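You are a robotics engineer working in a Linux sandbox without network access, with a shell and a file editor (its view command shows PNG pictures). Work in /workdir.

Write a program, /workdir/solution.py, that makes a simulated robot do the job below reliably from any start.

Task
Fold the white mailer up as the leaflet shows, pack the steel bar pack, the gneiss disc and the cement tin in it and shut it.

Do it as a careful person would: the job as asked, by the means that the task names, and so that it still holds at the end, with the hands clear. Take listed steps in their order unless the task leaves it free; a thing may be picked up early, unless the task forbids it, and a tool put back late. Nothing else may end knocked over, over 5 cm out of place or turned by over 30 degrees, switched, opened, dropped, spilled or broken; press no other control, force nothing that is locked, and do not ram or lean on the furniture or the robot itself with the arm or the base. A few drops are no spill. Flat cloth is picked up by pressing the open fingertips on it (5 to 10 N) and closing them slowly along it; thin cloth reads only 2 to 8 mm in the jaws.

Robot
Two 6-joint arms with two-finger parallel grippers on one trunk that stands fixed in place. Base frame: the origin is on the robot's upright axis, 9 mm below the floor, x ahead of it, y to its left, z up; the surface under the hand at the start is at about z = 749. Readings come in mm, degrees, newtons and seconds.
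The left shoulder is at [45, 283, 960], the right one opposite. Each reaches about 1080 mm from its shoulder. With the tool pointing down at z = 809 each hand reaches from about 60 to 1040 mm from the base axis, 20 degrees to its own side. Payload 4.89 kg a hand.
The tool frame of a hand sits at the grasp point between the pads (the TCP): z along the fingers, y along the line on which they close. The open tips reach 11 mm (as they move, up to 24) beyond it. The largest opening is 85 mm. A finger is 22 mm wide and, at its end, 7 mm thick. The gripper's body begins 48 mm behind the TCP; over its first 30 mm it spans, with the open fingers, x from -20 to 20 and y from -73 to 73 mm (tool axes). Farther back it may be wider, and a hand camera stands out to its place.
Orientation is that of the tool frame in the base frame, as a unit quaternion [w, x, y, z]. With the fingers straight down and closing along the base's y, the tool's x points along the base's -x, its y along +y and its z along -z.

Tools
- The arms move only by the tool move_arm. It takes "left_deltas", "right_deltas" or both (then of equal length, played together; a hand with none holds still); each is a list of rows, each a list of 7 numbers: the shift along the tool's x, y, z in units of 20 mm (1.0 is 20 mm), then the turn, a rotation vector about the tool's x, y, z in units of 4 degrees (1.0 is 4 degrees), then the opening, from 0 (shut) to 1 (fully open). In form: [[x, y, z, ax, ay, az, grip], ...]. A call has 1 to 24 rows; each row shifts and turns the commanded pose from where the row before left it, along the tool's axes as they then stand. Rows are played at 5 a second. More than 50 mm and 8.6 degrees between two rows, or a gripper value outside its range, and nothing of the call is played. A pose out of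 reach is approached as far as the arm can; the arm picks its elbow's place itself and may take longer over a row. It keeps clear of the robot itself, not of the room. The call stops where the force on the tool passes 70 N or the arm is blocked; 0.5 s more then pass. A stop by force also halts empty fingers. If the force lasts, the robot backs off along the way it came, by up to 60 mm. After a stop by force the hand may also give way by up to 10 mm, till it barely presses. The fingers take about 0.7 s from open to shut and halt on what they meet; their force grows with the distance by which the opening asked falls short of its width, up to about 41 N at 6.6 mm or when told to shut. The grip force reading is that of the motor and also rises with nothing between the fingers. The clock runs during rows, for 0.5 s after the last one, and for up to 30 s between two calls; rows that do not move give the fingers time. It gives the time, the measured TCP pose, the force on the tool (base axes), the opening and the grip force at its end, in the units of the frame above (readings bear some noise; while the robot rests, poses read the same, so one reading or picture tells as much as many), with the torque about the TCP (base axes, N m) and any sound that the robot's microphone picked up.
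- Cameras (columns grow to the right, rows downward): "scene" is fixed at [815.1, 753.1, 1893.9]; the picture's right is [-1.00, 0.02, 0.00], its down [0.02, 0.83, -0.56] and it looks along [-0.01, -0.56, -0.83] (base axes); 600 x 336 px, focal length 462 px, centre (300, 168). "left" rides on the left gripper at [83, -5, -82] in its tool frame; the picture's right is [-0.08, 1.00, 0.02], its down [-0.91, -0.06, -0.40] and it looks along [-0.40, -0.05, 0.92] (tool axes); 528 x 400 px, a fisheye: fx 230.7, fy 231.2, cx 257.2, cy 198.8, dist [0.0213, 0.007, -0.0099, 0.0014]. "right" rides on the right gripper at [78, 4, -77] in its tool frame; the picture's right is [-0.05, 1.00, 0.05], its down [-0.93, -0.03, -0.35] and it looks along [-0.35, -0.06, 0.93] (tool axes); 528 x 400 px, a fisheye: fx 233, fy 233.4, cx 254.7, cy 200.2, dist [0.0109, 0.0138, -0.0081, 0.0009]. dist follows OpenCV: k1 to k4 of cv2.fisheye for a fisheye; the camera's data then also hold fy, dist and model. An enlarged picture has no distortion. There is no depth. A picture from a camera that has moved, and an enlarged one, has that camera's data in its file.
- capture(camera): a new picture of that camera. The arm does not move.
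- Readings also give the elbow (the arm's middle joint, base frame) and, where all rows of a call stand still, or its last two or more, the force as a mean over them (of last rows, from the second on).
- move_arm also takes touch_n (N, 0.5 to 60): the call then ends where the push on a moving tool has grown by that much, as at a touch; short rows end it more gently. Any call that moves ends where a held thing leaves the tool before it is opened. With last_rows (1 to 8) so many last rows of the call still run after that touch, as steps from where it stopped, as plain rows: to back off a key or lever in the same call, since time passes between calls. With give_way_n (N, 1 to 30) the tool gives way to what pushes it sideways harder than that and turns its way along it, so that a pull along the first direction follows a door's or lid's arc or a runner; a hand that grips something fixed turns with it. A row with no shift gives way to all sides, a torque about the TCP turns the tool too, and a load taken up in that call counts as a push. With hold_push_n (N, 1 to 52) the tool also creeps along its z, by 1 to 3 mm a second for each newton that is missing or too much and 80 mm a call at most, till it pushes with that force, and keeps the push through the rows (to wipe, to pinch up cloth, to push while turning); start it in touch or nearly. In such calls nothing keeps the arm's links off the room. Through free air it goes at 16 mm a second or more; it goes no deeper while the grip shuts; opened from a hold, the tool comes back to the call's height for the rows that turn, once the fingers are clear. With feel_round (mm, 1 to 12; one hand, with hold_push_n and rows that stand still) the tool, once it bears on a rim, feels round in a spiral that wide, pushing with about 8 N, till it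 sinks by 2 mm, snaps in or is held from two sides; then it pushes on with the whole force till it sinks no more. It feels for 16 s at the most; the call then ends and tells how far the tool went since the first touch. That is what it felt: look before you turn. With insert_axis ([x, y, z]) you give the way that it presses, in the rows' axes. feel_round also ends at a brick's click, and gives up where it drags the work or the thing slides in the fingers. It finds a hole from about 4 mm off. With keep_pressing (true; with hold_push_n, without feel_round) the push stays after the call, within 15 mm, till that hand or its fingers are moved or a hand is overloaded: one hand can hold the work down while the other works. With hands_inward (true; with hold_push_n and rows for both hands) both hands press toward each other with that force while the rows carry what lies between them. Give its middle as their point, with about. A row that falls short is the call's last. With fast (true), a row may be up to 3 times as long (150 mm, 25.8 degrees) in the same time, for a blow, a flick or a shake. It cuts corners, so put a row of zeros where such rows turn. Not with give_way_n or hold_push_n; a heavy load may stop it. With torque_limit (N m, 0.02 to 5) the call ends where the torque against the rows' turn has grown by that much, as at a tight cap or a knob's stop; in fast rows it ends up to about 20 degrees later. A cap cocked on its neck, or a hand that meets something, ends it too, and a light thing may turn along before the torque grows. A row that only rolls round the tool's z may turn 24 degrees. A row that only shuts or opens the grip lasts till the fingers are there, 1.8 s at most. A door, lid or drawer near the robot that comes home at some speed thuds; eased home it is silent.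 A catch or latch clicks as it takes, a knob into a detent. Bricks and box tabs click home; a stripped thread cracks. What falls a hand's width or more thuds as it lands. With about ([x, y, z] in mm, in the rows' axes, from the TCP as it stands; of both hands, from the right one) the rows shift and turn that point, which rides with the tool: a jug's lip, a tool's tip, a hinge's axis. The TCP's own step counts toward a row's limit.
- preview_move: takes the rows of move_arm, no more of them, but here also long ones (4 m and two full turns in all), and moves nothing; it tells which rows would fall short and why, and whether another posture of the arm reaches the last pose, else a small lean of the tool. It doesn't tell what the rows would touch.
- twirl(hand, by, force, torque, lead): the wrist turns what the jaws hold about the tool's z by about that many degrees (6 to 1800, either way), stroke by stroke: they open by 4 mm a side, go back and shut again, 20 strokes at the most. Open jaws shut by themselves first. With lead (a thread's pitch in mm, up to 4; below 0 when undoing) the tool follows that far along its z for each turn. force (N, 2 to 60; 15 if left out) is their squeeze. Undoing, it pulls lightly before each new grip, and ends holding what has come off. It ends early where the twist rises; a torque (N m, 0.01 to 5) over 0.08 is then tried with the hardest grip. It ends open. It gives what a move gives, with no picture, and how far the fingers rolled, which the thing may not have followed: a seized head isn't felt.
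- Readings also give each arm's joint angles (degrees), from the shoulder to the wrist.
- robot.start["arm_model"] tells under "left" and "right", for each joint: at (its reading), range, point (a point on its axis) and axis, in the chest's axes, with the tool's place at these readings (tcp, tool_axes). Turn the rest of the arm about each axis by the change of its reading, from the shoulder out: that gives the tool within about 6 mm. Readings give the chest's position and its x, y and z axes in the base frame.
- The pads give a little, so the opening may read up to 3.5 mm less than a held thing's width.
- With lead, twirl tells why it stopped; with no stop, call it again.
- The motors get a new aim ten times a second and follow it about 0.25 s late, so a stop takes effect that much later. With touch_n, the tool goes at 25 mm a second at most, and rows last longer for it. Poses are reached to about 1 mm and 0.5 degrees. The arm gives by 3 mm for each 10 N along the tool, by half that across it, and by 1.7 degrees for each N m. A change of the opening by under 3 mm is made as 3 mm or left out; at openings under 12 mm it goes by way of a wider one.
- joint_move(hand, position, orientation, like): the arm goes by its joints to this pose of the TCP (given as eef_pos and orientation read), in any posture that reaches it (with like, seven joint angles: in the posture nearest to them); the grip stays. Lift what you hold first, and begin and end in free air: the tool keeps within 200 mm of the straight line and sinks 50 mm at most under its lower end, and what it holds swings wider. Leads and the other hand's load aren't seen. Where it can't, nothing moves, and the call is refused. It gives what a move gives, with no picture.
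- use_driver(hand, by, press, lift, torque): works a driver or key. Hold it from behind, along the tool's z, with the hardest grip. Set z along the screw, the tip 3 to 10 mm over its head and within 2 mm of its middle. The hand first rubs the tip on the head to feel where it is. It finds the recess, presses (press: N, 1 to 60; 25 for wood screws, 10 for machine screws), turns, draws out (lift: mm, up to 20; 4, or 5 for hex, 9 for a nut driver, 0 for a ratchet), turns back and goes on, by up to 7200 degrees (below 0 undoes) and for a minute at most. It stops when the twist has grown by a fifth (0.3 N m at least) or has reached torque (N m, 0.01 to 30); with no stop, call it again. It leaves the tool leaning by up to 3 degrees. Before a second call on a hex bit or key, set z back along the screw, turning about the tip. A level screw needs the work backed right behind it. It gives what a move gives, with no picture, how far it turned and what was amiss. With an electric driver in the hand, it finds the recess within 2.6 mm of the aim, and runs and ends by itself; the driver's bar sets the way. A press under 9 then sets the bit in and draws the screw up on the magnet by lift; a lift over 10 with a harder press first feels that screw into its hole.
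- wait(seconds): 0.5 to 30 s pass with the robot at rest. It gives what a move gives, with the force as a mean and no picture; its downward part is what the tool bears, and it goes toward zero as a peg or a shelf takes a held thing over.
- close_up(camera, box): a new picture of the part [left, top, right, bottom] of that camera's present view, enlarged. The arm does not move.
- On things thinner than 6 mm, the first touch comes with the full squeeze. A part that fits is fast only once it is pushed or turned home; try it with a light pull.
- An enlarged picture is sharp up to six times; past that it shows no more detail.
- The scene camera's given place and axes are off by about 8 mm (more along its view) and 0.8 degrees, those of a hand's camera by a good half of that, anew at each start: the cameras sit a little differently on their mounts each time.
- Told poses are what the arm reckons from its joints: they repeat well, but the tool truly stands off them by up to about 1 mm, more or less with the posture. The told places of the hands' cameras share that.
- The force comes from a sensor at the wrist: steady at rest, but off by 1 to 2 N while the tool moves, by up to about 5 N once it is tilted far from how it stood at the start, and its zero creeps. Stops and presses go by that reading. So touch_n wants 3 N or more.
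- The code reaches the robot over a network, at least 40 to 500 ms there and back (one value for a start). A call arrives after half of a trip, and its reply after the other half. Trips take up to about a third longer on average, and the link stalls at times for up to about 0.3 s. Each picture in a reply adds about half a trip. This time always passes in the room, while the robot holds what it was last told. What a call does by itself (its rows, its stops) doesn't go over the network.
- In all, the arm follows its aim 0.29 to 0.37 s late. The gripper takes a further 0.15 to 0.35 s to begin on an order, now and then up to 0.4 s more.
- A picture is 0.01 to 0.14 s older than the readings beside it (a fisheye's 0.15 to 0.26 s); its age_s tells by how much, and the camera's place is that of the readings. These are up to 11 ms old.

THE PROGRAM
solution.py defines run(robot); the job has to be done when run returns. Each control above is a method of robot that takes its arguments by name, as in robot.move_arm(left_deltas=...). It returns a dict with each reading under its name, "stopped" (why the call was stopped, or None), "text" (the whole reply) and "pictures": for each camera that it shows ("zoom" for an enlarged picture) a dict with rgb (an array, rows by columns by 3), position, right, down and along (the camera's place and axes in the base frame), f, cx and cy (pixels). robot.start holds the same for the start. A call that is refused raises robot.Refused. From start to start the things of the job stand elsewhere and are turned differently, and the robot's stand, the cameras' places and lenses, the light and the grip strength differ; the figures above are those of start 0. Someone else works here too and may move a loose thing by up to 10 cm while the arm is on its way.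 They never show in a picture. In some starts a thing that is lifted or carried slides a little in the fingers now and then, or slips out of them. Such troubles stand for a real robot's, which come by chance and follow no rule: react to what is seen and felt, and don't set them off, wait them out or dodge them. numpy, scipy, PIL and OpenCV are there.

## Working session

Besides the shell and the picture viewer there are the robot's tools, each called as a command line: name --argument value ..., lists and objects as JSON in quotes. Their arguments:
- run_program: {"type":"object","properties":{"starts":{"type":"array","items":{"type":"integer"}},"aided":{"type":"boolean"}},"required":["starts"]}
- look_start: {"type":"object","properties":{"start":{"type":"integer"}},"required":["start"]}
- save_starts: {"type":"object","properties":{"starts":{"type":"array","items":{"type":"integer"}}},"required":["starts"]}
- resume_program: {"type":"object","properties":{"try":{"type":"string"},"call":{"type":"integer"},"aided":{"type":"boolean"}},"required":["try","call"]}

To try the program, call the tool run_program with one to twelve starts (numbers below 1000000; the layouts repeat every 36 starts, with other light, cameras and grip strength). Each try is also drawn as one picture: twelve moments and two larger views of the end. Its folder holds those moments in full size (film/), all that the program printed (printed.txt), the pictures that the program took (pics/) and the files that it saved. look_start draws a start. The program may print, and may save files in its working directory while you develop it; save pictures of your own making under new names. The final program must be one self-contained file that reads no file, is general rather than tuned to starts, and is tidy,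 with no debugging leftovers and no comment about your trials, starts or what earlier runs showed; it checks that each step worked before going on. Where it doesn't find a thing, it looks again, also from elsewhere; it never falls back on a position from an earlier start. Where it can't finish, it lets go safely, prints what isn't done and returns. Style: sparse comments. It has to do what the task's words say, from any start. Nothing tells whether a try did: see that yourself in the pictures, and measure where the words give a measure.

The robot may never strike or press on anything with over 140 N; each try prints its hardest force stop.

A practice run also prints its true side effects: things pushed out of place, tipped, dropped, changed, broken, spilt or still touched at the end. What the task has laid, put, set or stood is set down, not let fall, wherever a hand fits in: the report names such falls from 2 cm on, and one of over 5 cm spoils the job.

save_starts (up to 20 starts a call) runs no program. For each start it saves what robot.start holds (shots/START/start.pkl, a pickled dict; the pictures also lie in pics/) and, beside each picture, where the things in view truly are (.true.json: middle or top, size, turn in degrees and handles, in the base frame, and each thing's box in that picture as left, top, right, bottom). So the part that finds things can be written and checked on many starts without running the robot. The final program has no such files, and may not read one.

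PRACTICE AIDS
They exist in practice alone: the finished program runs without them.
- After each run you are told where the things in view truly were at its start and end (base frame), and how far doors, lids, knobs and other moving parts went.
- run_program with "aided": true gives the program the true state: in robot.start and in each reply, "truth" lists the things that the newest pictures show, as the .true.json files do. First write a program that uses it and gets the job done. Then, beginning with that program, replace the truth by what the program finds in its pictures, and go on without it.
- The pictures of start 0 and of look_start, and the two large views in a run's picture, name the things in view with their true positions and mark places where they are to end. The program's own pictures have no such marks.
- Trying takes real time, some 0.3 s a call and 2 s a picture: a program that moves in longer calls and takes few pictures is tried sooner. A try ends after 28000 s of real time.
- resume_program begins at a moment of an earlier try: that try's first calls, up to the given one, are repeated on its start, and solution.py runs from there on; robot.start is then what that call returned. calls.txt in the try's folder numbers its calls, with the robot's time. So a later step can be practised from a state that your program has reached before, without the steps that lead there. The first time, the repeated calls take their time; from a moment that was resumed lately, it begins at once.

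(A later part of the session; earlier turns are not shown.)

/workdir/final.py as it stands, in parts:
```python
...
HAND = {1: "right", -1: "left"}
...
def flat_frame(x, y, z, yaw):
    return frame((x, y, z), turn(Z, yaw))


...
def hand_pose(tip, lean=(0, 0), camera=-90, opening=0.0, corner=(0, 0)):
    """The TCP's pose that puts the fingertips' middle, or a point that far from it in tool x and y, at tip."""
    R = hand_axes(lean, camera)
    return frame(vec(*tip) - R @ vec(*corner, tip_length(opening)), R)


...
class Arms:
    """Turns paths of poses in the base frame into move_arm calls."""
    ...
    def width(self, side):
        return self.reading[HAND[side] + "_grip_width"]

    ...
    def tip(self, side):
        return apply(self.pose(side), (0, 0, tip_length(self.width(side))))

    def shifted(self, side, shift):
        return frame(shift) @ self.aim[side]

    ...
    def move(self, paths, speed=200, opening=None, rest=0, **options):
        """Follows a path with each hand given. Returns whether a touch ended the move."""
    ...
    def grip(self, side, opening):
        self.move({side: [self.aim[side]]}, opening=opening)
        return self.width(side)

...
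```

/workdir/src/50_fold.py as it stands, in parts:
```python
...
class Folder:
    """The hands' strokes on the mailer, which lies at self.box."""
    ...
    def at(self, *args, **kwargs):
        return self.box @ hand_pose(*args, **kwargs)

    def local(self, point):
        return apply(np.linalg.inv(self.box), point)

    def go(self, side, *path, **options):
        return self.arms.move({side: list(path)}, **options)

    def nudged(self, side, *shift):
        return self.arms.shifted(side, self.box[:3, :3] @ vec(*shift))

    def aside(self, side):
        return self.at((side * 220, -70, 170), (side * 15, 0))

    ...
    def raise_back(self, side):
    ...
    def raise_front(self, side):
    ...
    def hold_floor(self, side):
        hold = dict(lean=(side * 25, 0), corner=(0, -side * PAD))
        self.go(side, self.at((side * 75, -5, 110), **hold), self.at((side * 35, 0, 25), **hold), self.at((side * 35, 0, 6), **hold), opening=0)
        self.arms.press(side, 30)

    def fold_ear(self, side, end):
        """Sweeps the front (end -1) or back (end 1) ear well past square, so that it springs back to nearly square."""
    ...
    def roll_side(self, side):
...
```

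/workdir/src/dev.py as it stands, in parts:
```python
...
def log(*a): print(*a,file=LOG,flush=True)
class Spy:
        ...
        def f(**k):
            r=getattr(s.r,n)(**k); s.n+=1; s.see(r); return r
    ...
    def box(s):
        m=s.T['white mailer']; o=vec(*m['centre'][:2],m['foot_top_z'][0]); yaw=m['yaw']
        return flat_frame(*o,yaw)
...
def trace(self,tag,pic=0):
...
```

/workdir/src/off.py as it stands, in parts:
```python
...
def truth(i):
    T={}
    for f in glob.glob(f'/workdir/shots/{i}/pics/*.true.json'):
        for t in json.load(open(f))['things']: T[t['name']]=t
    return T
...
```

```bash
cd /workdir && ls && wc -l src/*
```

```text
__pycache__
build.sh
final.py
last.sh
mont.py
pics
runs
shots
solution.py
src
start0
  114 src/10_geom.py
  131 src/20_arms.py
  132 src/50_fold.py
   37 src/dev.py
   32 src/e1.py
   24 src/exp.py
   64 src/lib0.py
   20 src/off.py
  554 total
```

```bash
cd /workdir && cat src/10_geom.py src/20_arms.py
```

```text
"""Folds the white mailer as its leaflet shows, packs three things in it and shuts it.

Lengths are in mm, angles in degrees. The box frame lies on the table under the middle of
the mailer's floor: x to its right, y toward the lid, z up. A side is +1 (right) or -1 (left).
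"""
import cv2
import numpy as np
from scipy import ndimage
from scipy.optimize import least_squares
from scipy.spatial.transform import Rotation

X, Y, Z = np.eye(3)
HAND = {1: "right", -1: "left"}


class Failed(Exception):
    """A step did not work."""


def vec(*values):
    return np.array(values, float)


def unit(v):
    v = np.asarray(v, float)
    return v / np.linalg.norm(v, axis=-1, keepdims=True)


def sin(degrees):
    return np.sin(np.radians(degrees))


def cos(degrees):
    return np.cos(np.radians(degrees))


def bearing(v):
    return np.degrees(np.arctan2(v[..., 1], v[..., 0]))


def wrap(degrees):
    return (degrees + 180) % 360 - 180


def turn(axis, degrees):
    return Rotation.from_rotvec(np.asarray(axis) * np.radians(degrees)).as_matrix()


def frame(origin, axes=np.eye(3)):
    T = np.eye(4)
    T[:3, :3], T[:3, 3] = axes, origin
    return T


def flat_frame(x, y, z, yaw):
    return frame((x, y, z), turn(Z, yaw))


def apply(T, points):
    return np.asarray(points, float) @ T[:3, :3].T + T[:3, 3]


def lifted(points, z):
    points = np.asarray(points, float)
    return np.concatenate([points, np.full(points.shape[:-1] + (1,), float(z))], -1)


# ---------------------------------------------------------------- the mailer's die cut

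CARD = 3.0
HALF_DEPTH = 61.5
EAR_X, SIDE_X, TOP_X, INNER_X, END_X = 100.0, 103.3, 166.2, 173.1, 233.0
LID_Y, FLAP_Y, END_Y, WING_X = 124.5, 244.0, 301.0, 91.7
HEIGHT = 64.5


def die_cut():
    """Each panel's parent, a point of its crease, the crease's axis and its flat outline."""
    def both(half):
        return half + [(-x, y) for x, y in half[::-1]]

    d = HALF_DEPTH
    panels = {
        "floor": (None, (0, 0), X, both([(SIDE_X, -d), (SIDE_X, d)])),
        "front": ("floor", (0, -d), -X, both([(0.1, -113.7), (5.3, -115.1), (9.1, -119), (10.5, -124.2),
                                              (EAR_X, -124.2), (EAR_X, -d)])),
        "back": ("floor", (0, d), X, both([(EAR_X, d), (EAR_X, LID_Y)])),
        "lid": ("back", (0, LID_Y), X, both([(WING_X, LID_Y), (WING_X, FLAP_Y)])),
        "flap": ("lid", (0, FLAP_Y), X, both([(86.5, FLAP_Y), (86.5, 279), (83.6, 290), (75.5, 298), (64.5, END_Y)])),
    }
    ear = [(EAR_X, 64.6), (152.3, 64.6), (156.3, 68.5), (156.3, 106), (131.6, 120), (EAR_X, 122.2)]
    wing = [(WING_X, 128), (100, 129), (120, 143), (133, 159), (144.8, 179), (144.8, 220), (WING_X, 238.5)]
    for s in HAND:
        for name, parent, x, outline in (
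                ("front ear", "front", EAR_X, [(x, -y) for x, y in ear[::-1]]),
                ("back ear", "back", EAR_X, ear),
                ("wing", "lid", WING_X, wing),
                ("outer", "floor", SIDE_X, [(SIDE_X, -63), (TOP_X, -63), (TOP_X, 63), (SIDE_X, 63)]),
                ("top", ("outer", s), TOP_X, [(TOP_X, -59), (INNER_X, -58.7), (INNER_X, 58.7), (TOP_X, 59)]),
                ("inner", ("top", s), INNER_X, [(INNER_X, -58.7), (END_X, -55.5), (END_X, 55.5), (INNER_X, 58.7)])):
            panels[name, s] = (parent, (s * x, 0), -s * Y, [(s * u, v) for u, v in outline[::s]])
    return panels


PANELS = die_cut()


def panel_frames(angles):
    """What takes each flat panel to its place in the box frame, at these crease angles."""
    frames = {None: np.eye(4)}
    for name, (parent, crease, axis, _) in PANELS.items():
        R, pivot = turn(axis, angles.get(name, 0.0)), vec(*crease, CARD / 2)
        frames[name] = frames[parent] @ frame(pivot - R @ pivot, R)
    return frames


# ---------------------------------------------------------------- the arms

FULL_OPENING = 85.0
PAD = 7.0


def tip_length(opening):
    """How far the fingertips reach beyond the TCP."""
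    return np.sqrt(57.5 ** 2 - (opening / 2 - 5.5) ** 2) - 33.2


def hand_axes(lean=(0, 0), camera=-90):
    """Tool axes with the wrist leaning by so many degrees toward +x and +y, the camera at that bearing."""
    down = np.array([[1, 0, 0], [0, -1, 0], [0, 0, -1.0]])
    return turn(vec(-lean[1], lean[0], 0), 1) @ turn(Z, camera) @ down


def hand_pose(tip, lean=(0, 0), camera=-90, opening=0.0, corner=(0, 0)):
    """The TCP's pose that puts the fingertips' middle, or a point that far from it in tool x and y, at tip."""
    R = hand_axes(lean, camera)
    return frame(vec(*tip) - R @ vec(*corner, tip_length(opening)), R)


def lean_and_roll(T):
    """A hand's lean, and how far its camera is turned from facing the robot."""
    up = -T[:3, 2]
    lean = np.degrees(np.arccos(np.clip(up[2], -1, 1))) * up[:2] / (np.hypot(*up[:2]) + 1e-9)
    return vec(*lean, wrap(bearing(turn(vec(-lean[1], lean[0], 0), -1) @ T[:3, 0]) - 180))


def joint_room(side, T):
    """How many degrees the arm keeps from its joint limits and singular postures at the poses T."""
    mirror = vec(1, -side, 1)
    z, x = T[..., :3, 2] * mirror, T[..., :3, 0] * mirror
    wrist = T[..., :3, 3] * mirror - 242.1 * z - vec(60, 420, 960)
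    span = np.maximum(np.hypot(wrist[..., 0], wrist[..., 1]), 134.0)
    heading = bearing(wrist) + np.degrees(np.arcsin(133.9 / span))
    out = np.stack([cos(heading), sin(heading), 0 * heading], -1)
    across = np.cross(Z, out)
    link = unit(np.cross(z, across))
    end = wrist - 100 * link
    r, h = (end * out).sum(-1), end[..., 2]
    elbow = np.degrees(np.arccos(np.clip((r * r + h * h - 425 ** 2 - 392.3 ** 2) / (2 * 425 * 392.3), -1, 1)))
    shoulder = np.degrees(np.arctan2(r, h) - np.arctan2(392.3 * sin(elbow), 425 + 392.3 * cos(elbow)))
    pitch = shoulder + elbow + np.degrees(np.arctan2(link[..., 2], (link * out).sum(-1)))
    swing = np.degrees(np.arccos(np.abs((z * across).sum(-1))))
    roll = np.degrees(np.arccos(np.clip(-(x * link).sum(-1), -1, 1)))
    return np.minimum.reduce([elbow - 15, 160 - elbow, 112 - shoulder, 273 - pitch, swing - 10, 175 - roll])


class Arms:
    """Turns paths of poses in the base frame into move_arm calls."""

    def __init__(self, robot):
        self.robot, self.reading = robot, robot.start
        self.aim = {s: self.pose(s) for s in HAND}
        self.opening = {s: min(self.width(s), FULL_OPENING) for s in HAND}
        self.heard = ""

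    def pose(self, side):
        w, x, y, z = self.reading[HAND[side] + "_orientation"]
        return frame(self.reading[HAND[side] + "_eef_pos"], Rotation.from_quat([x, y, z, w]).as_matrix())

    def width(self, side):
        return self.reading[HAND[side] + "_grip_width"]

    def force(self, side):
        return vec(*self.reading[HAND[side] + "_wrist_force"])

    def tip(self, side):
        return apply(self.pose(side), (0, 0, tip_length(self.width(side))))

    def shifted(self, side, shift):
        return frame(shift) @ self.aim[side]

    def note(self, reading):
        self.reading = reading
        self.heard += " ".join(line for line in reading["text"].splitlines() if "sound" in line or "heard" in line)

    def wait(self, seconds):
        self.note(self.robot.wait(seconds=seconds))

    def rows(self, paths, speed):
        """Evenly timed poses along the paths, one list for each hand."""
        count = max(map(len, paths.values()))
        keys = {}
        for s, path in paths.items():
            poses = [self.aim[s], *path] + [path[-1]] * (count - len(path))
            keys[s] = np.array([[*T[:3, 3], *lean_and_roll(T)] for T in poses])
        steps = [np.diff(k, axis=0) for k in keys.values()]
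        cost = np.max([np.maximum(np.linalg.norm(d[:, :3], axis=1) / min(speed / 5, 45),
                                  (np.linalg.norm(d[:, 3:5], axis=1) + abs(d[:, 5])) / 8) for d in steps], axis=0)
        clock = np.r_[0, np.cumsum(cost + 1e-6)]
        ticks = np.linspace(0, clock[-1], int(np.ceil(clock[-1])) + 1)[1:]
        spaced = {s: np.array([np.interp(ticks, clock, column) for column in k.T]).T for s, k in keys.items()}
        return {s: [frame(k[:3], hand_axes(k[3:5], k[5] + 180)) for k in rows] for s, rows in spaced.items()}

    def move(self, paths, speed=200, opening=None, rest=0, **options):
        """Follows a path with each hand given. Returns whether a touch ended the move."""
        poses = {s: path + path[-1:] * rest for s, path in self.rows(paths, speed).items()}
        if opening is not None:
            self.opening.update({s: opening for s in paths})
        for first in range(0, len(next(iter(poses.values()))), 24):
            deltas = {}
            for s, path in poses.items():
                deltas[HAND[s] + "_deltas"] = rows = []
                for T in path[first:first + 24]:
                    step = np.linalg.inv(self.aim[s]) @ T
                    spin = Rotation.from_matrix(step[:3, :3]).as_rotvec(degrees=True)
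                    rows.append(np.r_[step[:3, 3] / 20, spin / 4, self.opening[s] / FULL_OPENING].tolist())
                    self.aim[s] = T
            self.note(self.robot.move_arm(**deltas, **options))
            stopped = self.reading["stopped"]
            if stopped or "hold_push_n" in options:
                self.aim.update({s: self.pose(s) for s in paths})
            if stopped and "as was asked" not in stopped:
                raise Failed("a move was stopped: " + stopped)
            if stopped:
                return True
        return False

    def grip(self, side, opening):
        self.move({side: [self.aim[side]]}, opening=opening)
        return self.width(side)

    def press(self, side, newtons):
        """Presses straight down, and goes on doing so until this hand is moved again."""
        down = self.aim[side][:3, :3].T @ -Z
        self.move({side: [self.aim[side]]}, rest=4, hold_push_n=newtons, keep_pressing=True, insert_axis=down.tolist())
```

```bash
cd /workdir && cat src/50_fold.py src/dev.py src/exp.py src/off.py build.sh last.sh
```

```text
# ---------------------------------------------------------------- folding

def outside(name, angles, u, v):
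    """Where the point (u, v) of a flat panel's underside is at these crease angles."""
    return apply(panel_frames(angles)[name], (u, v, 0))


class Folder:
    """The hands' strokes on the mailer, which lies at self.box."""

    def __init__(self, arms):
        self.arms, self.box = arms, np.eye(4)

    def at(self, *args, **kwargs):
        return self.box @ hand_pose(*args, **kwargs)

    def local(self, point):
        return apply(np.linalg.inv(self.box), point)

    def go(self, side, *path, **options):
        return self.arms.move({side: list(path)}, **options)

    def nudged(self, side, *shift):
        return self.arms.shifted(side, self.box[:3, :3] @ vec(*shift))

    def aside(self, side):
        return self.at((side * 220, -70, 170), (side * 15, 0))

    def lift_edge(self, side, edge, outward, camera, path):
        """Presses a fingertip against a flat panel's edge and carries that edge along path by friction."""
        edge, outward = vec(*edge, 0), vec(*outward, 0)
        start = edge + (PAD + 9) * outward
        self.go(side, self.at(start + 120 * Z, camera=camera), self.at(start + 7 * Z, camera=camera), opening=0)
        if not self.go(side, self.nudged(side, 0, 0, -12), speed=10, touch_n=4):
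            self.go(side, self.at(start - Z, camera=camera))
        if not self.go(side, self.nudged(side, *(-17 * outward)), speed=8, touch_n=4):
            raise Failed("the panel's edge was not felt")
        here = self.arms.aim[side]
        self.go(side, *[frame(self.box[:3, :3] @ (p - edge)) @ here for p in path], speed=60)
        self.trace("lifted")
        self.go(side, self.nudged(side, *(path[len(path) // 4] - path[-1] + 18 * outward) * (X + Y)), speed=150)

    def raise_back(self, side):
        arms, camera = self.arms, -90 + 90 * side
        hold = dict(lean=(0, -50), opening=FULL_OPENING, corner=(11, 0))
        self.go(-side, self.at((0, -60, 90), **hold), self.at((0, -36, 30), **hold), self.at((0, -36, 6), **hold), opening=FULL_OPENING)
        arms.press(-side, 35)
        edge = [outside("back", {"back": a}, 0, END_Y - 1 - min(a / 5, 3)) for a in range(1, 46, 4)]
        self.lift_edge(side, (0, END_Y), (0, 1), camera, edge)
        self.trace("released")
        def push(angle, r, lean, corner=PAD, overlap=0):
            T = self.at(outside("back", {"back": angle}, 0, HALF_DEPTH + r), (0, lean), camera, corner=(0, side * corner))
            return T @ frame(overlap * Z)
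        path = [push(9, 256, 20, 13, 18)] + [push(a, 233, 20, 13, 18) for a in range(9, 70, 10)]
        path += [push(80, 215, 20), push(95, 205, 22), push(108, 175, 25), push(114, 110, 25), push(114, 52, 25), push(128, 52, 18), push(142, 52, 10)]
        self.go(side, *path, speed=130)
        self.trace("pushed")
        arms.wait(6)
        self.trace("held",1)
        self.go(side, push(120, 52, 25), self.at((0, 100, 70), (0, 35), camera), self.at((side * 60, 170, 110), (0, 30), camera),
                self.at((side * 240, 150, 170), (side * 15, 10), -90 + 45 * side), self.aside(side))
        self.trace("back done",1)
        self.go(-side, self.nudged(-side, 0, -20, 50), self.aside(-side))

    def raise_front(self, side):
        arms = self.arms
        hold = dict(lean=(-side * 25, -3), camera=-90 - 90 * side, corner=(11, 0))
        def push(angle, r, overlap=0):
            point = outside("front", {"front": angle}, side * 35, -HALF_DEPTH - r)
            return self.at(point, (0, -35), corner=(-11, 0)) @ frame(overlap * Z)
        arms.move({-side: [self.at((-side * 70, 5, 110), **hold), self.at((-side * 45, 14, 30), **hold), self.at((-side * 45, 14, 6), **hold)],
                   side: [self.at((side * 60, -170, 80), (0, -35)), push(-5, 85, 9), push(-5, 62, 9)]}, opening=0)
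        arms.press(-side, 35)
        path = [push(a, 60, 9) for a in range(0, 55, 10)] + [push(a, 50) for a in np.linspace(60, 146, 8)]
        self.go(side, *path, speed=90)
        self.trace("pushed")
        arms.wait(6)
        self.trace("held",1)
        self.go(side, push(110, 52), push(70, 62), self.at((side * 60, -130, 110), (0, -25)), self.aside(side))
        self.trace("front done")

    def hold_floor(self, side):
        hold = dict(lean=(side * 25, 0), corner=(0, -side * PAD))
        self.go(side, self.at((side * 75, -5, 110), **hold), self.at((side * 35, 0, 25), **hold), self.at((side * 35, 0, 6), **hold), opening=0)
        self.arms.press(side, 30)

    def fold_ear(self, side, end):
        """Sweeps the front (end -1) or back (end 1) ear well past square, so that it springs back to nearly square."""
        def sweep(angle, r=42):
            x = EAR_X + r * cos(angle) + 13 * sin(angle)
            y = HALF_DEPTH + 2 - r * sin(angle) + 13 * cos(angle)
            lean = np.interp(angle, (20, 100), (45 if end > 0 else 20, 20))
            return self.at((side * x, end * y, 20), (side * lean, np.interp(angle, (60, 120), (0, -8 if end > 0 else 0))))
        start = sweep(-12, 85)
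        self.go(side, frame(90 * Z) @ sweep(-12, 120), start)
        self.go(side, *[sweep(a) for a in np.linspace(-25, 150, 11)], speed=90)
        self.trace("ear")
        self.arms.wait(3)
        self.go(side, sweep(110), sweep(75), frame(25 * Z) @ sweep(55, 65), self.at((side * 190, 0, 110), (side * 25, 0)))
        self.trace("ear done")

    def roll_side(self, side):
        arms, s = self.arms, side
        outer, top, inner = ("outer", s), ("top", s), ("inner", s)
        edge = [outside(outer, {outer: a}, s * (END_X - 1 - min(a / 5, 4)), 0) for a in range(1, 50, 4)]
        self.lift_edge(s, (s * END_X, 0), (s, 0), -90, edge)
        self.trace("released")
        def push(angle, r, lean):
            point = outside(outer, {outer: angle}, s * (SIDE_X + r), 0)
            return self.at(point, (s * lean, 0), corner=(0, s * 13)) @ frame(15 * Z)
        self.go(s, push(11, 150, 15), *[push(a, 122, 15) for a in range(12, 80, 11)], speed=120)
        self.trace("raised",1)
        wide = 52
        def finger(x, z, opening=wide):
            return self.at((s * x, 0, z), opening=opening, corner=(0, s * opening / 2))
        self.go(s, self.at((s * 150, 0, 105)))
        arms.grip(s, wide)
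        self.go(s, finger(112, 112), speed=80)
        self.trace("up")
        self.go(s, finger(88, 108), finger(68, 92), finger(57, 70), speed=70)
        self.trace("level",1)
        self.go(s, finger(56, 50), finger(58, 28), speed=50)
        self.trace("down",1)
        self.go(-s, self.nudged(-s, 0, 0, 14))
        self.trace("free")
        arms.grip(s, 0)
        self.trace("squeezed",2)
        arms.grip(s, 30)
        self.go(s, self.nudged(s, 0, 0, 80), self.aside(s))
        self.trace("side done",1)


import time, traceback
np.set_printoptions(precision=1,suppress=True,linewidth=220)
LOG=open('log.txt','w')
def log(*a): print(*a,file=LOG,flush=True)
class Spy:
    def __init__(s,robot):
        s.r=robot; s.start=robot.start; s.Refused=robot.Refused; s.T={}; s.n=0; s.see(robot.start)
    def see(s,r):
        t=r.get('truth') or []
        if isinstance(t,dict): t=t['things']
        s.live=[k['name'].replace('white mailer ','') for k in t]
        s.T.update(zip(s.live,t))
    def __getattr__(s,n):
        def f(**k):
            r=getattr(s.r,n)(**k); s.n+=1; s.see(r); return r
        return f
    def box(s):
        m=s.T['white mailer']; o=vec(*m['centre'][:2],m['foot_top_z'][0]); yaw=m['yaw']
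        return flat_frame(*o,yaw)
    def angles(s):
        return ' '.join('%s=%.0f'%(''.join(w[0] for w in n.split()),s.T[n]['now']) for n in sorted(s.live) if abs(s.T[n].get('now',0))>=1)
def zoombox(cam,p,hw):
    d=p-cam['position']; z=d@cam['along']; u=cam['cx']+cam['f']*(d@cam['right'])/z; v=cam['cy']+cam['f']*(d@cam['down'])/z; w=cam['f']*hw/z
    return [max(0,int(u-w*1.78)),max(0,int(v-w)),min(600,int(u+w*1.78)),min(336,int(v+w))]
def trace(self,tag,pic=0):
    a=self.arms; r=a.robot
    if pic and PICS:
        if not hasattr(self,'_cam'): self._cam=r.capture(camera='scene')['pictures']['scene']
        r.close_up(camera='scene',box=zoombox(self._cam,apply(self.box,(0,0,90)),170))
    b=np.linalg.inv(self.box)@r.box()
    log('%3d %5.1f %-10s'%(r.n,a.reading['clock'],tag),*['%s%s e%.0f w%.0f F%s'%(HAND[h][0],self.local(a.tip(h)).round().astype(int),np.linalg.norm((a.pose(h)-a.aim[h])[:3,3]),a.width(h),(self.box[:3,:3].T@a.force(h)).round().astype(int)) for h in(-1,1)],
        'box',np.r_[b[:2,3],bearing(b[:3,0]),r.T['white mailer']['tilt']].round().astype(int),r.angles())
    if pic==2: log([l for l in a.reading['text'].splitlines() if not l.startswith(('left','right','chest','clock'))])
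Folder.trace=trace
PICS=True
def run(robot):
    r=Spy(robot); a=Arms(r); f=Folder(a); f.box=r.box(); z=f.box[2,3]
    try:
        for n,to in(('gneiss disc',(640,-480)),('cement tin',(560,-480))):
            c=r.T[n]['centre']; P=lambda xy,h: hand_pose((*xy[:2],z+h),camera=180,opening=54)
            f.go(1,P(c,90),P(c,5),opening=80); a.grip(1,0); f.go(1,P(c,60),P(to,60),P(to,6)); a.grip(1,80); f.go(1,P(to,60))
        goal=f.box@flat_frame(215,-25,0,0)
        a.move({s:[f.at((s*150,140,80)),f.at((s*150,140,6))] for s in HAND},opening=0)
        for s in HAND: f.go(s,f.nudged(s,0,0,-12),speed=10,touch_n=4)
        f.trace('table')
        zz={s:f.local(a.tip(s))[2] for s in HAND}
        a.move({s:[f.at((s*131,135,zz[s]))] for s in HAND},speed=40); f.trace('caged')
        f.box=goal
        a.move({s:[f.at((s*131,135,zz[s]))] for s in HAND},speed=100); f.trace('moved')
        a.move({s:[f.at((s*137,137,10)),f.at((s*170,137,100)),f.aside(s)] for s in HAND}); f.trace('off',1)
        f.box=r.box()
        f.raise_back(1); f.box=r.box()
        f.raise_front(-1); f.box=r.box()
        for s in(-1,1):
            if s==1: f.go(1,f.nudged(1,20,0,100),f.aside(1)); f.hold_floor(-1)
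            f.fold_ear(s,-1); f.fold_ear(s,1); f.box=r.box()
        f.trace('ears',1)
        f.roll_side(1)
    except Exception: log(traceback.format_exc()); f.trace('error',2)
"""offline helpers"""
import numpy as np, json, cv2, glob, pickle
def load(f):
    c=json.load(open(f[:-4]+'.json')); c={k:(np.array(v) if isinstance(v,list) else v) for k,v in c.items()}
    c['rgb']=cv2.imread(f)[:,:,::-1].copy(); return c
def project(c,P):
    d=np.asarray(P,float)-c['position']; x,y,z=d@c['right'],d@c['down'],d@c['along']
    if c.get('model')=='fisheye':
        r=np.hypot(x,y)+1e-9; t=np.arctan2(r,z); k=c['dist']; s=t*(1+k[0]*t**2+k[1]*t**4+k[2]*t**6+k[3]*t**8)/r
        s=np.where(t<1.25,s,1e3)
    else: s=1/np.maximum(z,1e-3)
    return np.stack([c['cx']+c['f']*x*s,c['cy']+c.get('fy',c['f'])*y*s],-1)
def warp(c,P):
    u=project(c,P).astype(np.float32); return cv2.remap(c['rgb'],u[...,0],u[...,1],cv2.INTER_LINEAR)
def truth(i):
    T={}
    for f in glob.glob(f'/workdir/shots/{i}/pics/*.true.json'):
        for t in json.load(open(f))['things']: T[t['name']]=t
    return T
def start(i): return pickle.load(open(f'/workdir/shots/{i}/start.pkl','rb'))
#!/bin/bash
cd /workdir; cat src/[1-9]*.py > final.py; if [ "$1" = final ]; then cp final.py solution.py; else cat final.py src/dev.py src/exp.py > solution.py; fi; python3 -m py_compile solution.py
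#!/bin/bash
cd /workdir; d=$(ls -dt runs/* | head -1); echo $d; ls $d/pics | grep png | grep -v ^000 | tr '\n' ' '; echo; sed 's/the force on the tool changed by as much.*/touch/' $d/log.txt
```

View /workdir/start0/pics/000_scene.png

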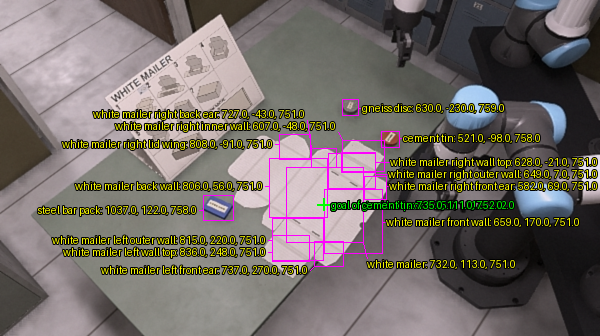

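```bash
cd /workdir && ./last.sh; cat runs/010_start0/calls.txt | head -20; cat runs/010_start0/printed.txt | head; python3 -c "
import sys; sys.path.insert(0,'src')
from off import *
T=truth(0)
for k,v in T.items(): print(k,v)
"
```

```text
runs/010_start0
005_scene.png 006_zoom.png 
Traceback (most recent call last):
  File "solution.py", line 420, in run
    f.go(1,P(c,90),P(c,5),opening=80); a.grip(1,0); f.go(1,P(c,60),P(to,60),P(to,6)); a.grip(1,80); f.go(1,P(to,60))
                                                    ~~~~^^^^^^^^^^^^^^^^^^^^^^^^^^^^
  File "solution.py", line 268, in go
    return self.arms.move({side: list(path)}, **options)
           ~~~~~~~~~~~~~~^^^^^^^^^^^^^^^^^^^^^^^^^^^^^^^
  File "solution.py", line 233, in move
    raise Failed("a move was stopped: " + stopped)
<run_path>.Failed: a move was stopped: stopped in row 7 (right hand): the held thing left the tool; the commanded pose is now the measured one

  5   6.8 error      l[  42 -252  259] e0 w85 F[0 0 0] r[498 271  56] e0 w0 F[-1 -1  0] box [0 0 0 0] 
['stopped in row 7 (right hand): the held thing left the tool; the commanded pose is now the measured one']
1 2.4 s move_arm
2 4.7 s move_arm
3 6.8 s move_arm
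4 7.0 s capture
5 7.2 s close_up
white mailer {'name': 'white mailer', 'centre': [732.0, 113.0, 751.0], 'size': [206.0, 123.0, 3.0], 'yaw': -128.0, 'tilt': 0, 'foot_top_z': [749.0, 752.0], 'box': [158, 228, 276, 310]}
steel bar pack {'name': 'steel bar pack', 'centre': [1037.0, 122.0, 758.0], 'size': [72.0, 46.0, 17.0], 'yaw': 152.0, 'tilt': 0, 'foot_top_z': [749.0, 766.0], 'box': [226, 343, 251, 361]}
white mailer inside {'name': 'white mailer inside', 'top': [735.0, 111.0, 752.0], 'size': [162.0, 96.0], 'yaw': -128.0}
gneiss disc {'name': 'gneiss disc', 'centre': [630.0, -230.0, 759.0], 'size': [52.0, 52.0, 19.0], 'yaw': 66.0, 'tilt': 0, 'foot_top_z': [749.0, 769.0], 'box': [59, 223, 80, 249]}
cement tin {'name': 'cement tin', 'centre': [521.0, -98.0, 758.0], 'size': [54.0, 54.0, 18.0], 'yaw': 52.0, 'tilt': 0, 'foot_top_z': [749.0, 767.0], 'box': [80, 171, 106, 201]}
white mailer front wall {'name': 'white mailer front wall', 'centre': [659.0, 170.0, 751.0], 'moves': 'turns', 'axis': [0.61, 0.79, 0.0], 'pivot': [683.0, 151.0, 751.0], 'now': 0.0, 'shut_open': [90.0, 0.0], 'box': [183, 204, 294, 277]}
white mailer right front ear {'name': 'white mailer right front ear', 'centre': [582.0, 69.0, 751.0], 'handles': [[571.0, 49.0, 751.0]], 'moves': 'turns', 'axis': [-0.79, 0.61, 0.0], 'pivot': [597.0, 92.0, 751.0], 'now': -0.0, 'shut_open': [90.0, 0.0], 'box': [158, 194, 198, 228]}
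white mailer right inner wall {'name': 'white mailer right inner wall', 'centre': [607.0, -48.0, 751.0], 'handles': [[593.0, -66.0, 751.0]], 'moves': 'turns', 'axis': [-0.79, 0.61, 0.0], 'pivot': [626.0, -23.0, 751.0], 'now': 0.0, 'shut_open': [90.0, 0.0], 'box': [109, 194, 151, 253]}
white mailer right wall top {'name': 'white mailer right wall top', 'centre': [628.0, -21.0, 751.0], 'moves': 'turns', 'axis': [-0.79, 0.61, 0.0], 'pivot': [630.0, -18.0, 751.0], 'now': 0.0, 'shut_open': [90.0, 0.0], 'box': [131, 209, 154, 255]}
white mailer left front ear {'name': 'white mailer left front ear', 'centre': [737.0, 270.0, 751.0], 'handles': [[754.0, 285.0, 751.0]], 'moves': 'turns', 'axis': [0.79, -0.61, 0.0], 'pivot': [719.0, 250.0, 751.0], 'now': -0.0, 'shut_open': [90.0, 0.0], 'box': [275, 257, 310, 287]}
white mailer right outer wall {'name': 'white mailer right outer wall', 'centre': [649.0, 7.0, 751.0], 'moves': 'turns', 'axis': [-0.79, 0.61, 0.0], 'pivot': [669.0, 32.0, 751.0], 'now': 0.0, 'shut_open': [90.0, 0.0], 'box': [133, 209, 185, 270]}
white mailer right back ear {'name': 'white mailer right back ear', 'centre': [727.0, -43.0, 751.0], 'handles': [[710.0, -58.0, 751.0]], 'moves': 'turns', 'axis': [-0.79, 0.61, 0.0], 'pivot': [745.0, -23.0, 751.0], 'now': 0.0, 'shut_open': [90.0, 0.0], 'box': [132, 257, 163, 286]}
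white mailer left outer wall {'name': 'white mailer left outer wall', 'centre': [815.0, 220.0, 751.0], 'moves': 'turns', 'axis': [0.79, -0.61, 0.0], 'pivot': [795.0, 195.0, 751.0], 'now': 0.0, 'shut_open': [90.0, 0.0], 'box': [243, 278, 300, 320]}
white mailer right lid wing {'name': 'white mailer right lid wing', 'centre': [808.0, -91.0, 751.0], 'handles': [[804.0, -117.0, 751.0]], 'moves': 'turns', 'axis': [-0.79, 0.61, 0.0], 'pivot': [820.0, -71.0, 751.0], 'now': 0.0, 'shut_open': [90.0, 0.0], 'box': [126, 282, 159, 312]}
white mailer left wall top {'name': 'white mailer left wall top', 'centre': [836.0, 248.0, 751.0], 'moves': 'turns', 'axis': [0.79, -0.61, 0.0], 'pivot': [834.0, 245.0, 751.0], 'now': 0.0, 'shut_open': [90.0, 0.0], 'box': [267, 291, 301, 320]}
white mailer back wall {'name': 'white mailer back wall', 'centre': [806.0, 56.0, 751.0], 'moves': 'turns', 'axis': [-0.61, -0.79, 0.0], 'pivot': [781.0, 76.0, 751.0], 'now': -0.0, 'shut_open': [90.0, 0.0], 'box': [152, 269, 242, 323]}
```

```bash
cd /workdir && ls runs/010_start0 runs/010_start0/film; ls runs
```

```text
runs/010_start0:
calls.txt
film
film.png
log.txt
pics
printed.txt
solution.py

runs/010_start0/film:
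00_0s.png
01_0s.png
02_7s.png
03_7s.png
04_7s.png
05_7s.png
06_7s.png
07_7s.png
08_7s.png
09_7s.png
10_7s.png
11_7s.png
003_start0
004_start0
005_start0
006_start0
007_start0
008_start0
009_start0
009_start1
009_start3
010_start0
```

```bash
cd /workdir && cat > src/exp.py <<'EOF'
PICS=True
def run(robot):
    r=Spy(robot); a=Arms(r); f=Folder(a); f.box=r.box(); z=f.box[2,3]
    try:
        for n,to in(('gneiss disc',(640,-480)),('cement tin',(560,-480))):
          for attempt in range(3):
            c=r.T[n]['centre']; P=lambda xy,h: hand_pose((*xy[:2],z+h),camera=180,opening=54)
            try:
                f.go(1,P(c,70),P(c,3),opening=80); a.grip(1,0); log(n,a.width(1),a.reading['right_grip_force']); f.go(1,P(c,33),P(to,33),P(to,4)); a.grip(1,80); f.go(1,P(to,60)); break
            except Failed as e:
                log(e); f.go(1,a.shifted(1,(0,0,40)),opening=80); r.capture(camera='scene'); log(r.T[n])
        goal=f.box@flat_frame(215,-25,0,0)
        a.move({s:[f.at((s*150,140,80)),f.at((s*150,140,6))] for s in HAND},opening=0)
        for s in HAND: f.go(s,f.nudged(s,0,0,-12),speed=10,touch_n=4)
        f.trace('table')
        zz={s:f.local(a.tip(s))[2] for s in HAND}
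        a.move({s:[f.at((s*131,135,zz[s]))] for s in HAND},speed=40); f.trace('caged')
        f.box=goal
        a.move({s:[f.at((s*131,135,zz[s]))] for s in HAND},speed=100); f.trace('moved')
        a.move({s:[f.at((s*137,137,10)),f.at((s*170,137,100)),f.aside(s)] for s in HAND}); f.trace('off',1)
        f.box=r.box()
        f.raise_back(1); f.box=r.box()
        f.raise_front(-1); f.box=r.box()
        for s in(-1,1):
            if s==1: f.go(1,f.nudged(1,20,0,100),f.aside(1)); f.hold_floor(-1)
            f.fold_ear(s,-1); f.fold_ear(s,1); f.box=r.box()
        f.trace('ears',1)
        f.roll_side(1)
    except Exception: log(traceback.format_exc()); f.trace('error',2)
EOF
./build.sh
```

```text
(no output)
```

run_program --starts '[0]' --aided true

```text
start 0: the program ran to its end; ended at 103 s after 41 calls; force stops 1, the hardest at 70 N; side effects: sp box left front ear is still touched; picture: runs/011_start0/film.png
truly, at the start (base frame, mm): white mailer middle [732.0, 113.0, 751.0], turned -128.0 degrees; steel bar pack middle [1037.0, 122.0, 758.0], turned 152.0 degrees; white mailer inside top [735.0, 111.0, 752.0], turned -128.0 degrees; gneiss disc middle [630.0, -230.0, 759.0], turned 66.0 degrees; cement tin middle [521.0, -98.0, 758.0], turned 52.0 degrees; white mailer front wall middle [659.0, 170.0, 751.0], turned to 0.0 degrees (shut 90.0, open 0.0); white mailer right front ear middle [582.0, 69.0, 751.0], turned to -0.0 degrees (shut 90.0, open 0.0); white mailer right inner wall middle [607.0, -48.0, 751.0], turned to 0.0 degrees (shut 90.0, open 0.0); white mailer right wall top middle [628.0, -21.0, 751.0], turned to 0.0 degrees (shut 90.0, open 0.0); white mailer left front ear middle [737.0, 270.0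, 751.0], turned to -0.0 degrees (shut 90.0, open 0.0); white mailer right outer wall middle [649.0, 7.0, 751.0], turned to 0.0 degrees (shut 90.0, open 0.0); white mailer right back ear middle [727.0, -43.0, 751.0], turned to 0.0 degrees (shut 90.0, open 0.0); white mailer left outer wall middle [815.0, 220.0, 751.0], turned to 0.0 degrees (shut 90.0, open 0.0); white mailer right lid wing middle [808.0, -91.0, 751.0], turned to 0.0 degrees (shut 90.0, open 0.0); white mailer left wall top middle [836.0, 248.0, 751.0], turned to 0.0 degrees (shut 90.0, open 0.0); white mailer back wall middle [806.0, 56.0, 751.0], turned to -0.0 degrees (shut 90.0, open 0.0)
truly, at the end (base frame, mm): white mailer middle [584.0, -70.0, 751.0], turned -147.0 degrees; steel bar pack middle [1037.0, 122.0, 758.0], turned 152.0 degrees; white mailer inside top [587.0, -73.0, 752.0], turned -147.0 degrees; gneiss disc middle [641.0, -480.0, 759.0], turned 65.0 degrees; cement tin middle [559.0, -480.0, 758.0], turned 52.0 degrees; white mailer left front ear middle [660.0, 45.0, 781.0], turned to 15.0 degrees (shut 90.0, open 0.0); white mailer front wall middle [551.0, -19.0, 782.0], turned to 90.1 degrees (shut 90.0, open 0.0); white mailer left outer wall middle [697.0, 4.0, 751.0], turned to 0.2 degrees (shut 90.0, open 0.0); white mailer left wall top middle [726.0, 23.0, 751.0], turned to 1.2 degrees (shut 90.0, open 0.0); white mailer back wall middle [636.0, -148.0, 751.0], turned to -0.0 degrees (shut 90.0, open 0.0); white mailer left inner wall middle [755.0, 42.0, 752.0], turned to 0.1 degrees (shut 90.0, open 0.0); white mailer right outer wall middle [472.0, -144.0, 751.0], turned to 0.3 degrees (shut 90.0, open 0.0); white mailer right front ear middle [444.0, -89.0,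 781.0], turned to -0.8 degrees (shut 90.0, open 0.0); white mailer right back ear middle [529.0, -217.0, 751.0], turned to 1.1 degrees (shut 90.0, open 0.0); white mailer right wall top middle [443.0, -164.0, 751.0], turned to -0.1 degrees (shut 90.0, open 0.0); white mailer left back ear middle [741.0, -76.0, 751.0], turned to 0.1 degrees (shut 90.0, open 0.0)
truly, parts that move: white mailer front wall turns from 90 (shut) to 0 (open) degrees: 0 at the start, 0 to 139.1 on the way, 90.1 at the end; white mailer right front ear turns from 90 (shut) to 0 (open) degrees: -0 at the start, -8.8 to -0 on the way, -0.8 at the end; white mailer right inner wall turns from 90 (shut) to 0 (open) degrees: 0 at the start, 0 to 0 on the way, -0 at the end; white mailer right wall top turns from 90 (shut) to 0 (open) degrees: 0 at the start, -0.1 to 0 on the way, -0.1 at the end; white mailer left front ear turns from 90 (shut) to 0 (open) degrees: -0 at the start, -8.8 to 15.1 on the way, 15 at the end; white mailer right outer wall turns from 90 (shut) to 0 (open) degrees: 0 at the start, 0 to 0.3 on the way, 0.3 at the end; white mailer right back ear turns from 90 (shut) to 0 (open) degrees: 0 at the start, 0 to 1.1 on the way, 1.1 at the end; white mailer left outer wall turns from 90 (shut) to 0 (open) degrees: 0 at the start, 0 to 0.2 on the way, 0.2 at the end
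```

```bash
cd /workdir && ./last.sh
```

```text
runs/011_start0
023_scene.png 024_zoom.png 039_zoom.png 042_zoom.png 050_zoom.png 055_zoom.png 
gneiss disc 51.5 39.9
cement tin 52.8 41.1
 13  29.1 table      l[-151  140    0] e0 w0 F[0 1 1] r[150 138   0] e0 w0 F[0 0 1] box [0 0 0 0] 
 14  30.5 caged      l[-131  135    0] e0 w0 F[-1  0  0] r[131 135   0] e0 w0 F[0 0 0] box [0 0 0 0] 
 15  33.5 moved      l[-131  134    0] e1 w0 F[-1  0  0] r[131 134   1] e1 w0 F[-1  0  0] box [-10  -2  -2   0] 
 18  36.2 off        l[-220  -71  170] e1 w0 F[0 0 0] r[220 -71 169] e1 w0 F[0 0 1] box [-10  -2  -2   0] 
 24  54.8 lifted     l[  0 -30  12] e0 w86 F[ 0 -4 35] r[ -1 235 166] e1 w0 F[0 0 1] box [ 1 -1  0  0] tf=1
 25  56.2 released   l[  0 -30  12] e0 w86 F[ 0 -4 35] r[ -1 315 167] e1 w0 F[0 0 0] box [ 1 -1  0  0] tf=1
 27  63.6 pushed     l[  0 -30  12] e0 w86 F[ 0 -3 35] r[ 0 30 33] e1 w0 F[0 0 0] box [ 1 -1  0  0] l=1
 29  70.2 held       l[  0 -30  12] e0 w86 F[ 0 -3 35] r[ 0 29 33] e1 w0 F[0 0 0] box [ 1 -1  0  0] l=1
 31  75.6 back done  l[  0 -30  12] e0 w86 F[-1 -4 35] r[221 -68 169] e2 w0 F[-1  0  0] box [ 1 -1  0  0] 
 35  87.6 pushed     l[-34 -36  21] e7 w0 F[  0 -24  24] r[36 18  7] e5 w0 F[ 5 14 33] box [ 0  6 -4  0] fw=138 lfe=-5 l=1 rfe=-5
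 37  94.3 held       l[-35 -36  20] e7 w0 F[  1 -21  23] r[36 18  7] e5 w0 F[ 5 14 33] box [ 0  6 -4  0] fw=139 lfe=-9 l=1 rfe=-9
 38  97.0 front done l[-219  -68  156] e14 w0 F[0 0 0] r[36 18  8] e5 w0 F[ 7 11 35] box [ 0  6 -4  0] fw=139 lfe=-9 l=1 rfe=-9
Traceback (most recent call last):
  File "solution.py", line 440, in run
    f.fold_ear(s,-1); f.fold_ear(s,1); f.box=r.box()
    ~~~~~~~~~~^^^^^^
  File "solution.py", line 343, in fold_ear
    self.go(side, *[sweep(a) for a in np.linspace(-25, 150, 11)], speed=90)
    ~~~~~~~^^^^^^^^^^^^^^^^^^^^^^^^^^^^^^^^^^^^^^^^^^^^^^^^^^^^^^^^^^^^^^^^
  File "solution.py", line 268, in go
    return self.arms.move({side: list(path)}, **options)
           ~~~~~~~~~~~~~~^^^^^^^^^^^^^^^^^^^^^^^^^^^^^^^
  File "solution.py", line 233, in move
    raise Failed("a move was stopped: " + stopped)
<run_path>.Failed: a move was stopped: stopped in row 11 (right hand): the force on the tool passed its limit at 70 N (the readings are from after the stop); the commanded pose is now the measured one

 41 102.5 error      l[-108  -22   10] e0 w0 F[ 0 -1  1] r[40 13  7] e4 w0 F[-1  0 11] box [ 29  21 -13   0] fw=91 lfe=15 lwt=1 rbe=1
['stops so far: 1, the hardest at 70 N', 'stopped in row 11 (right hand): the force on the tool passed its limit at 70 N (the readings are from after the stop); the commanded pose is now the measured one']
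```

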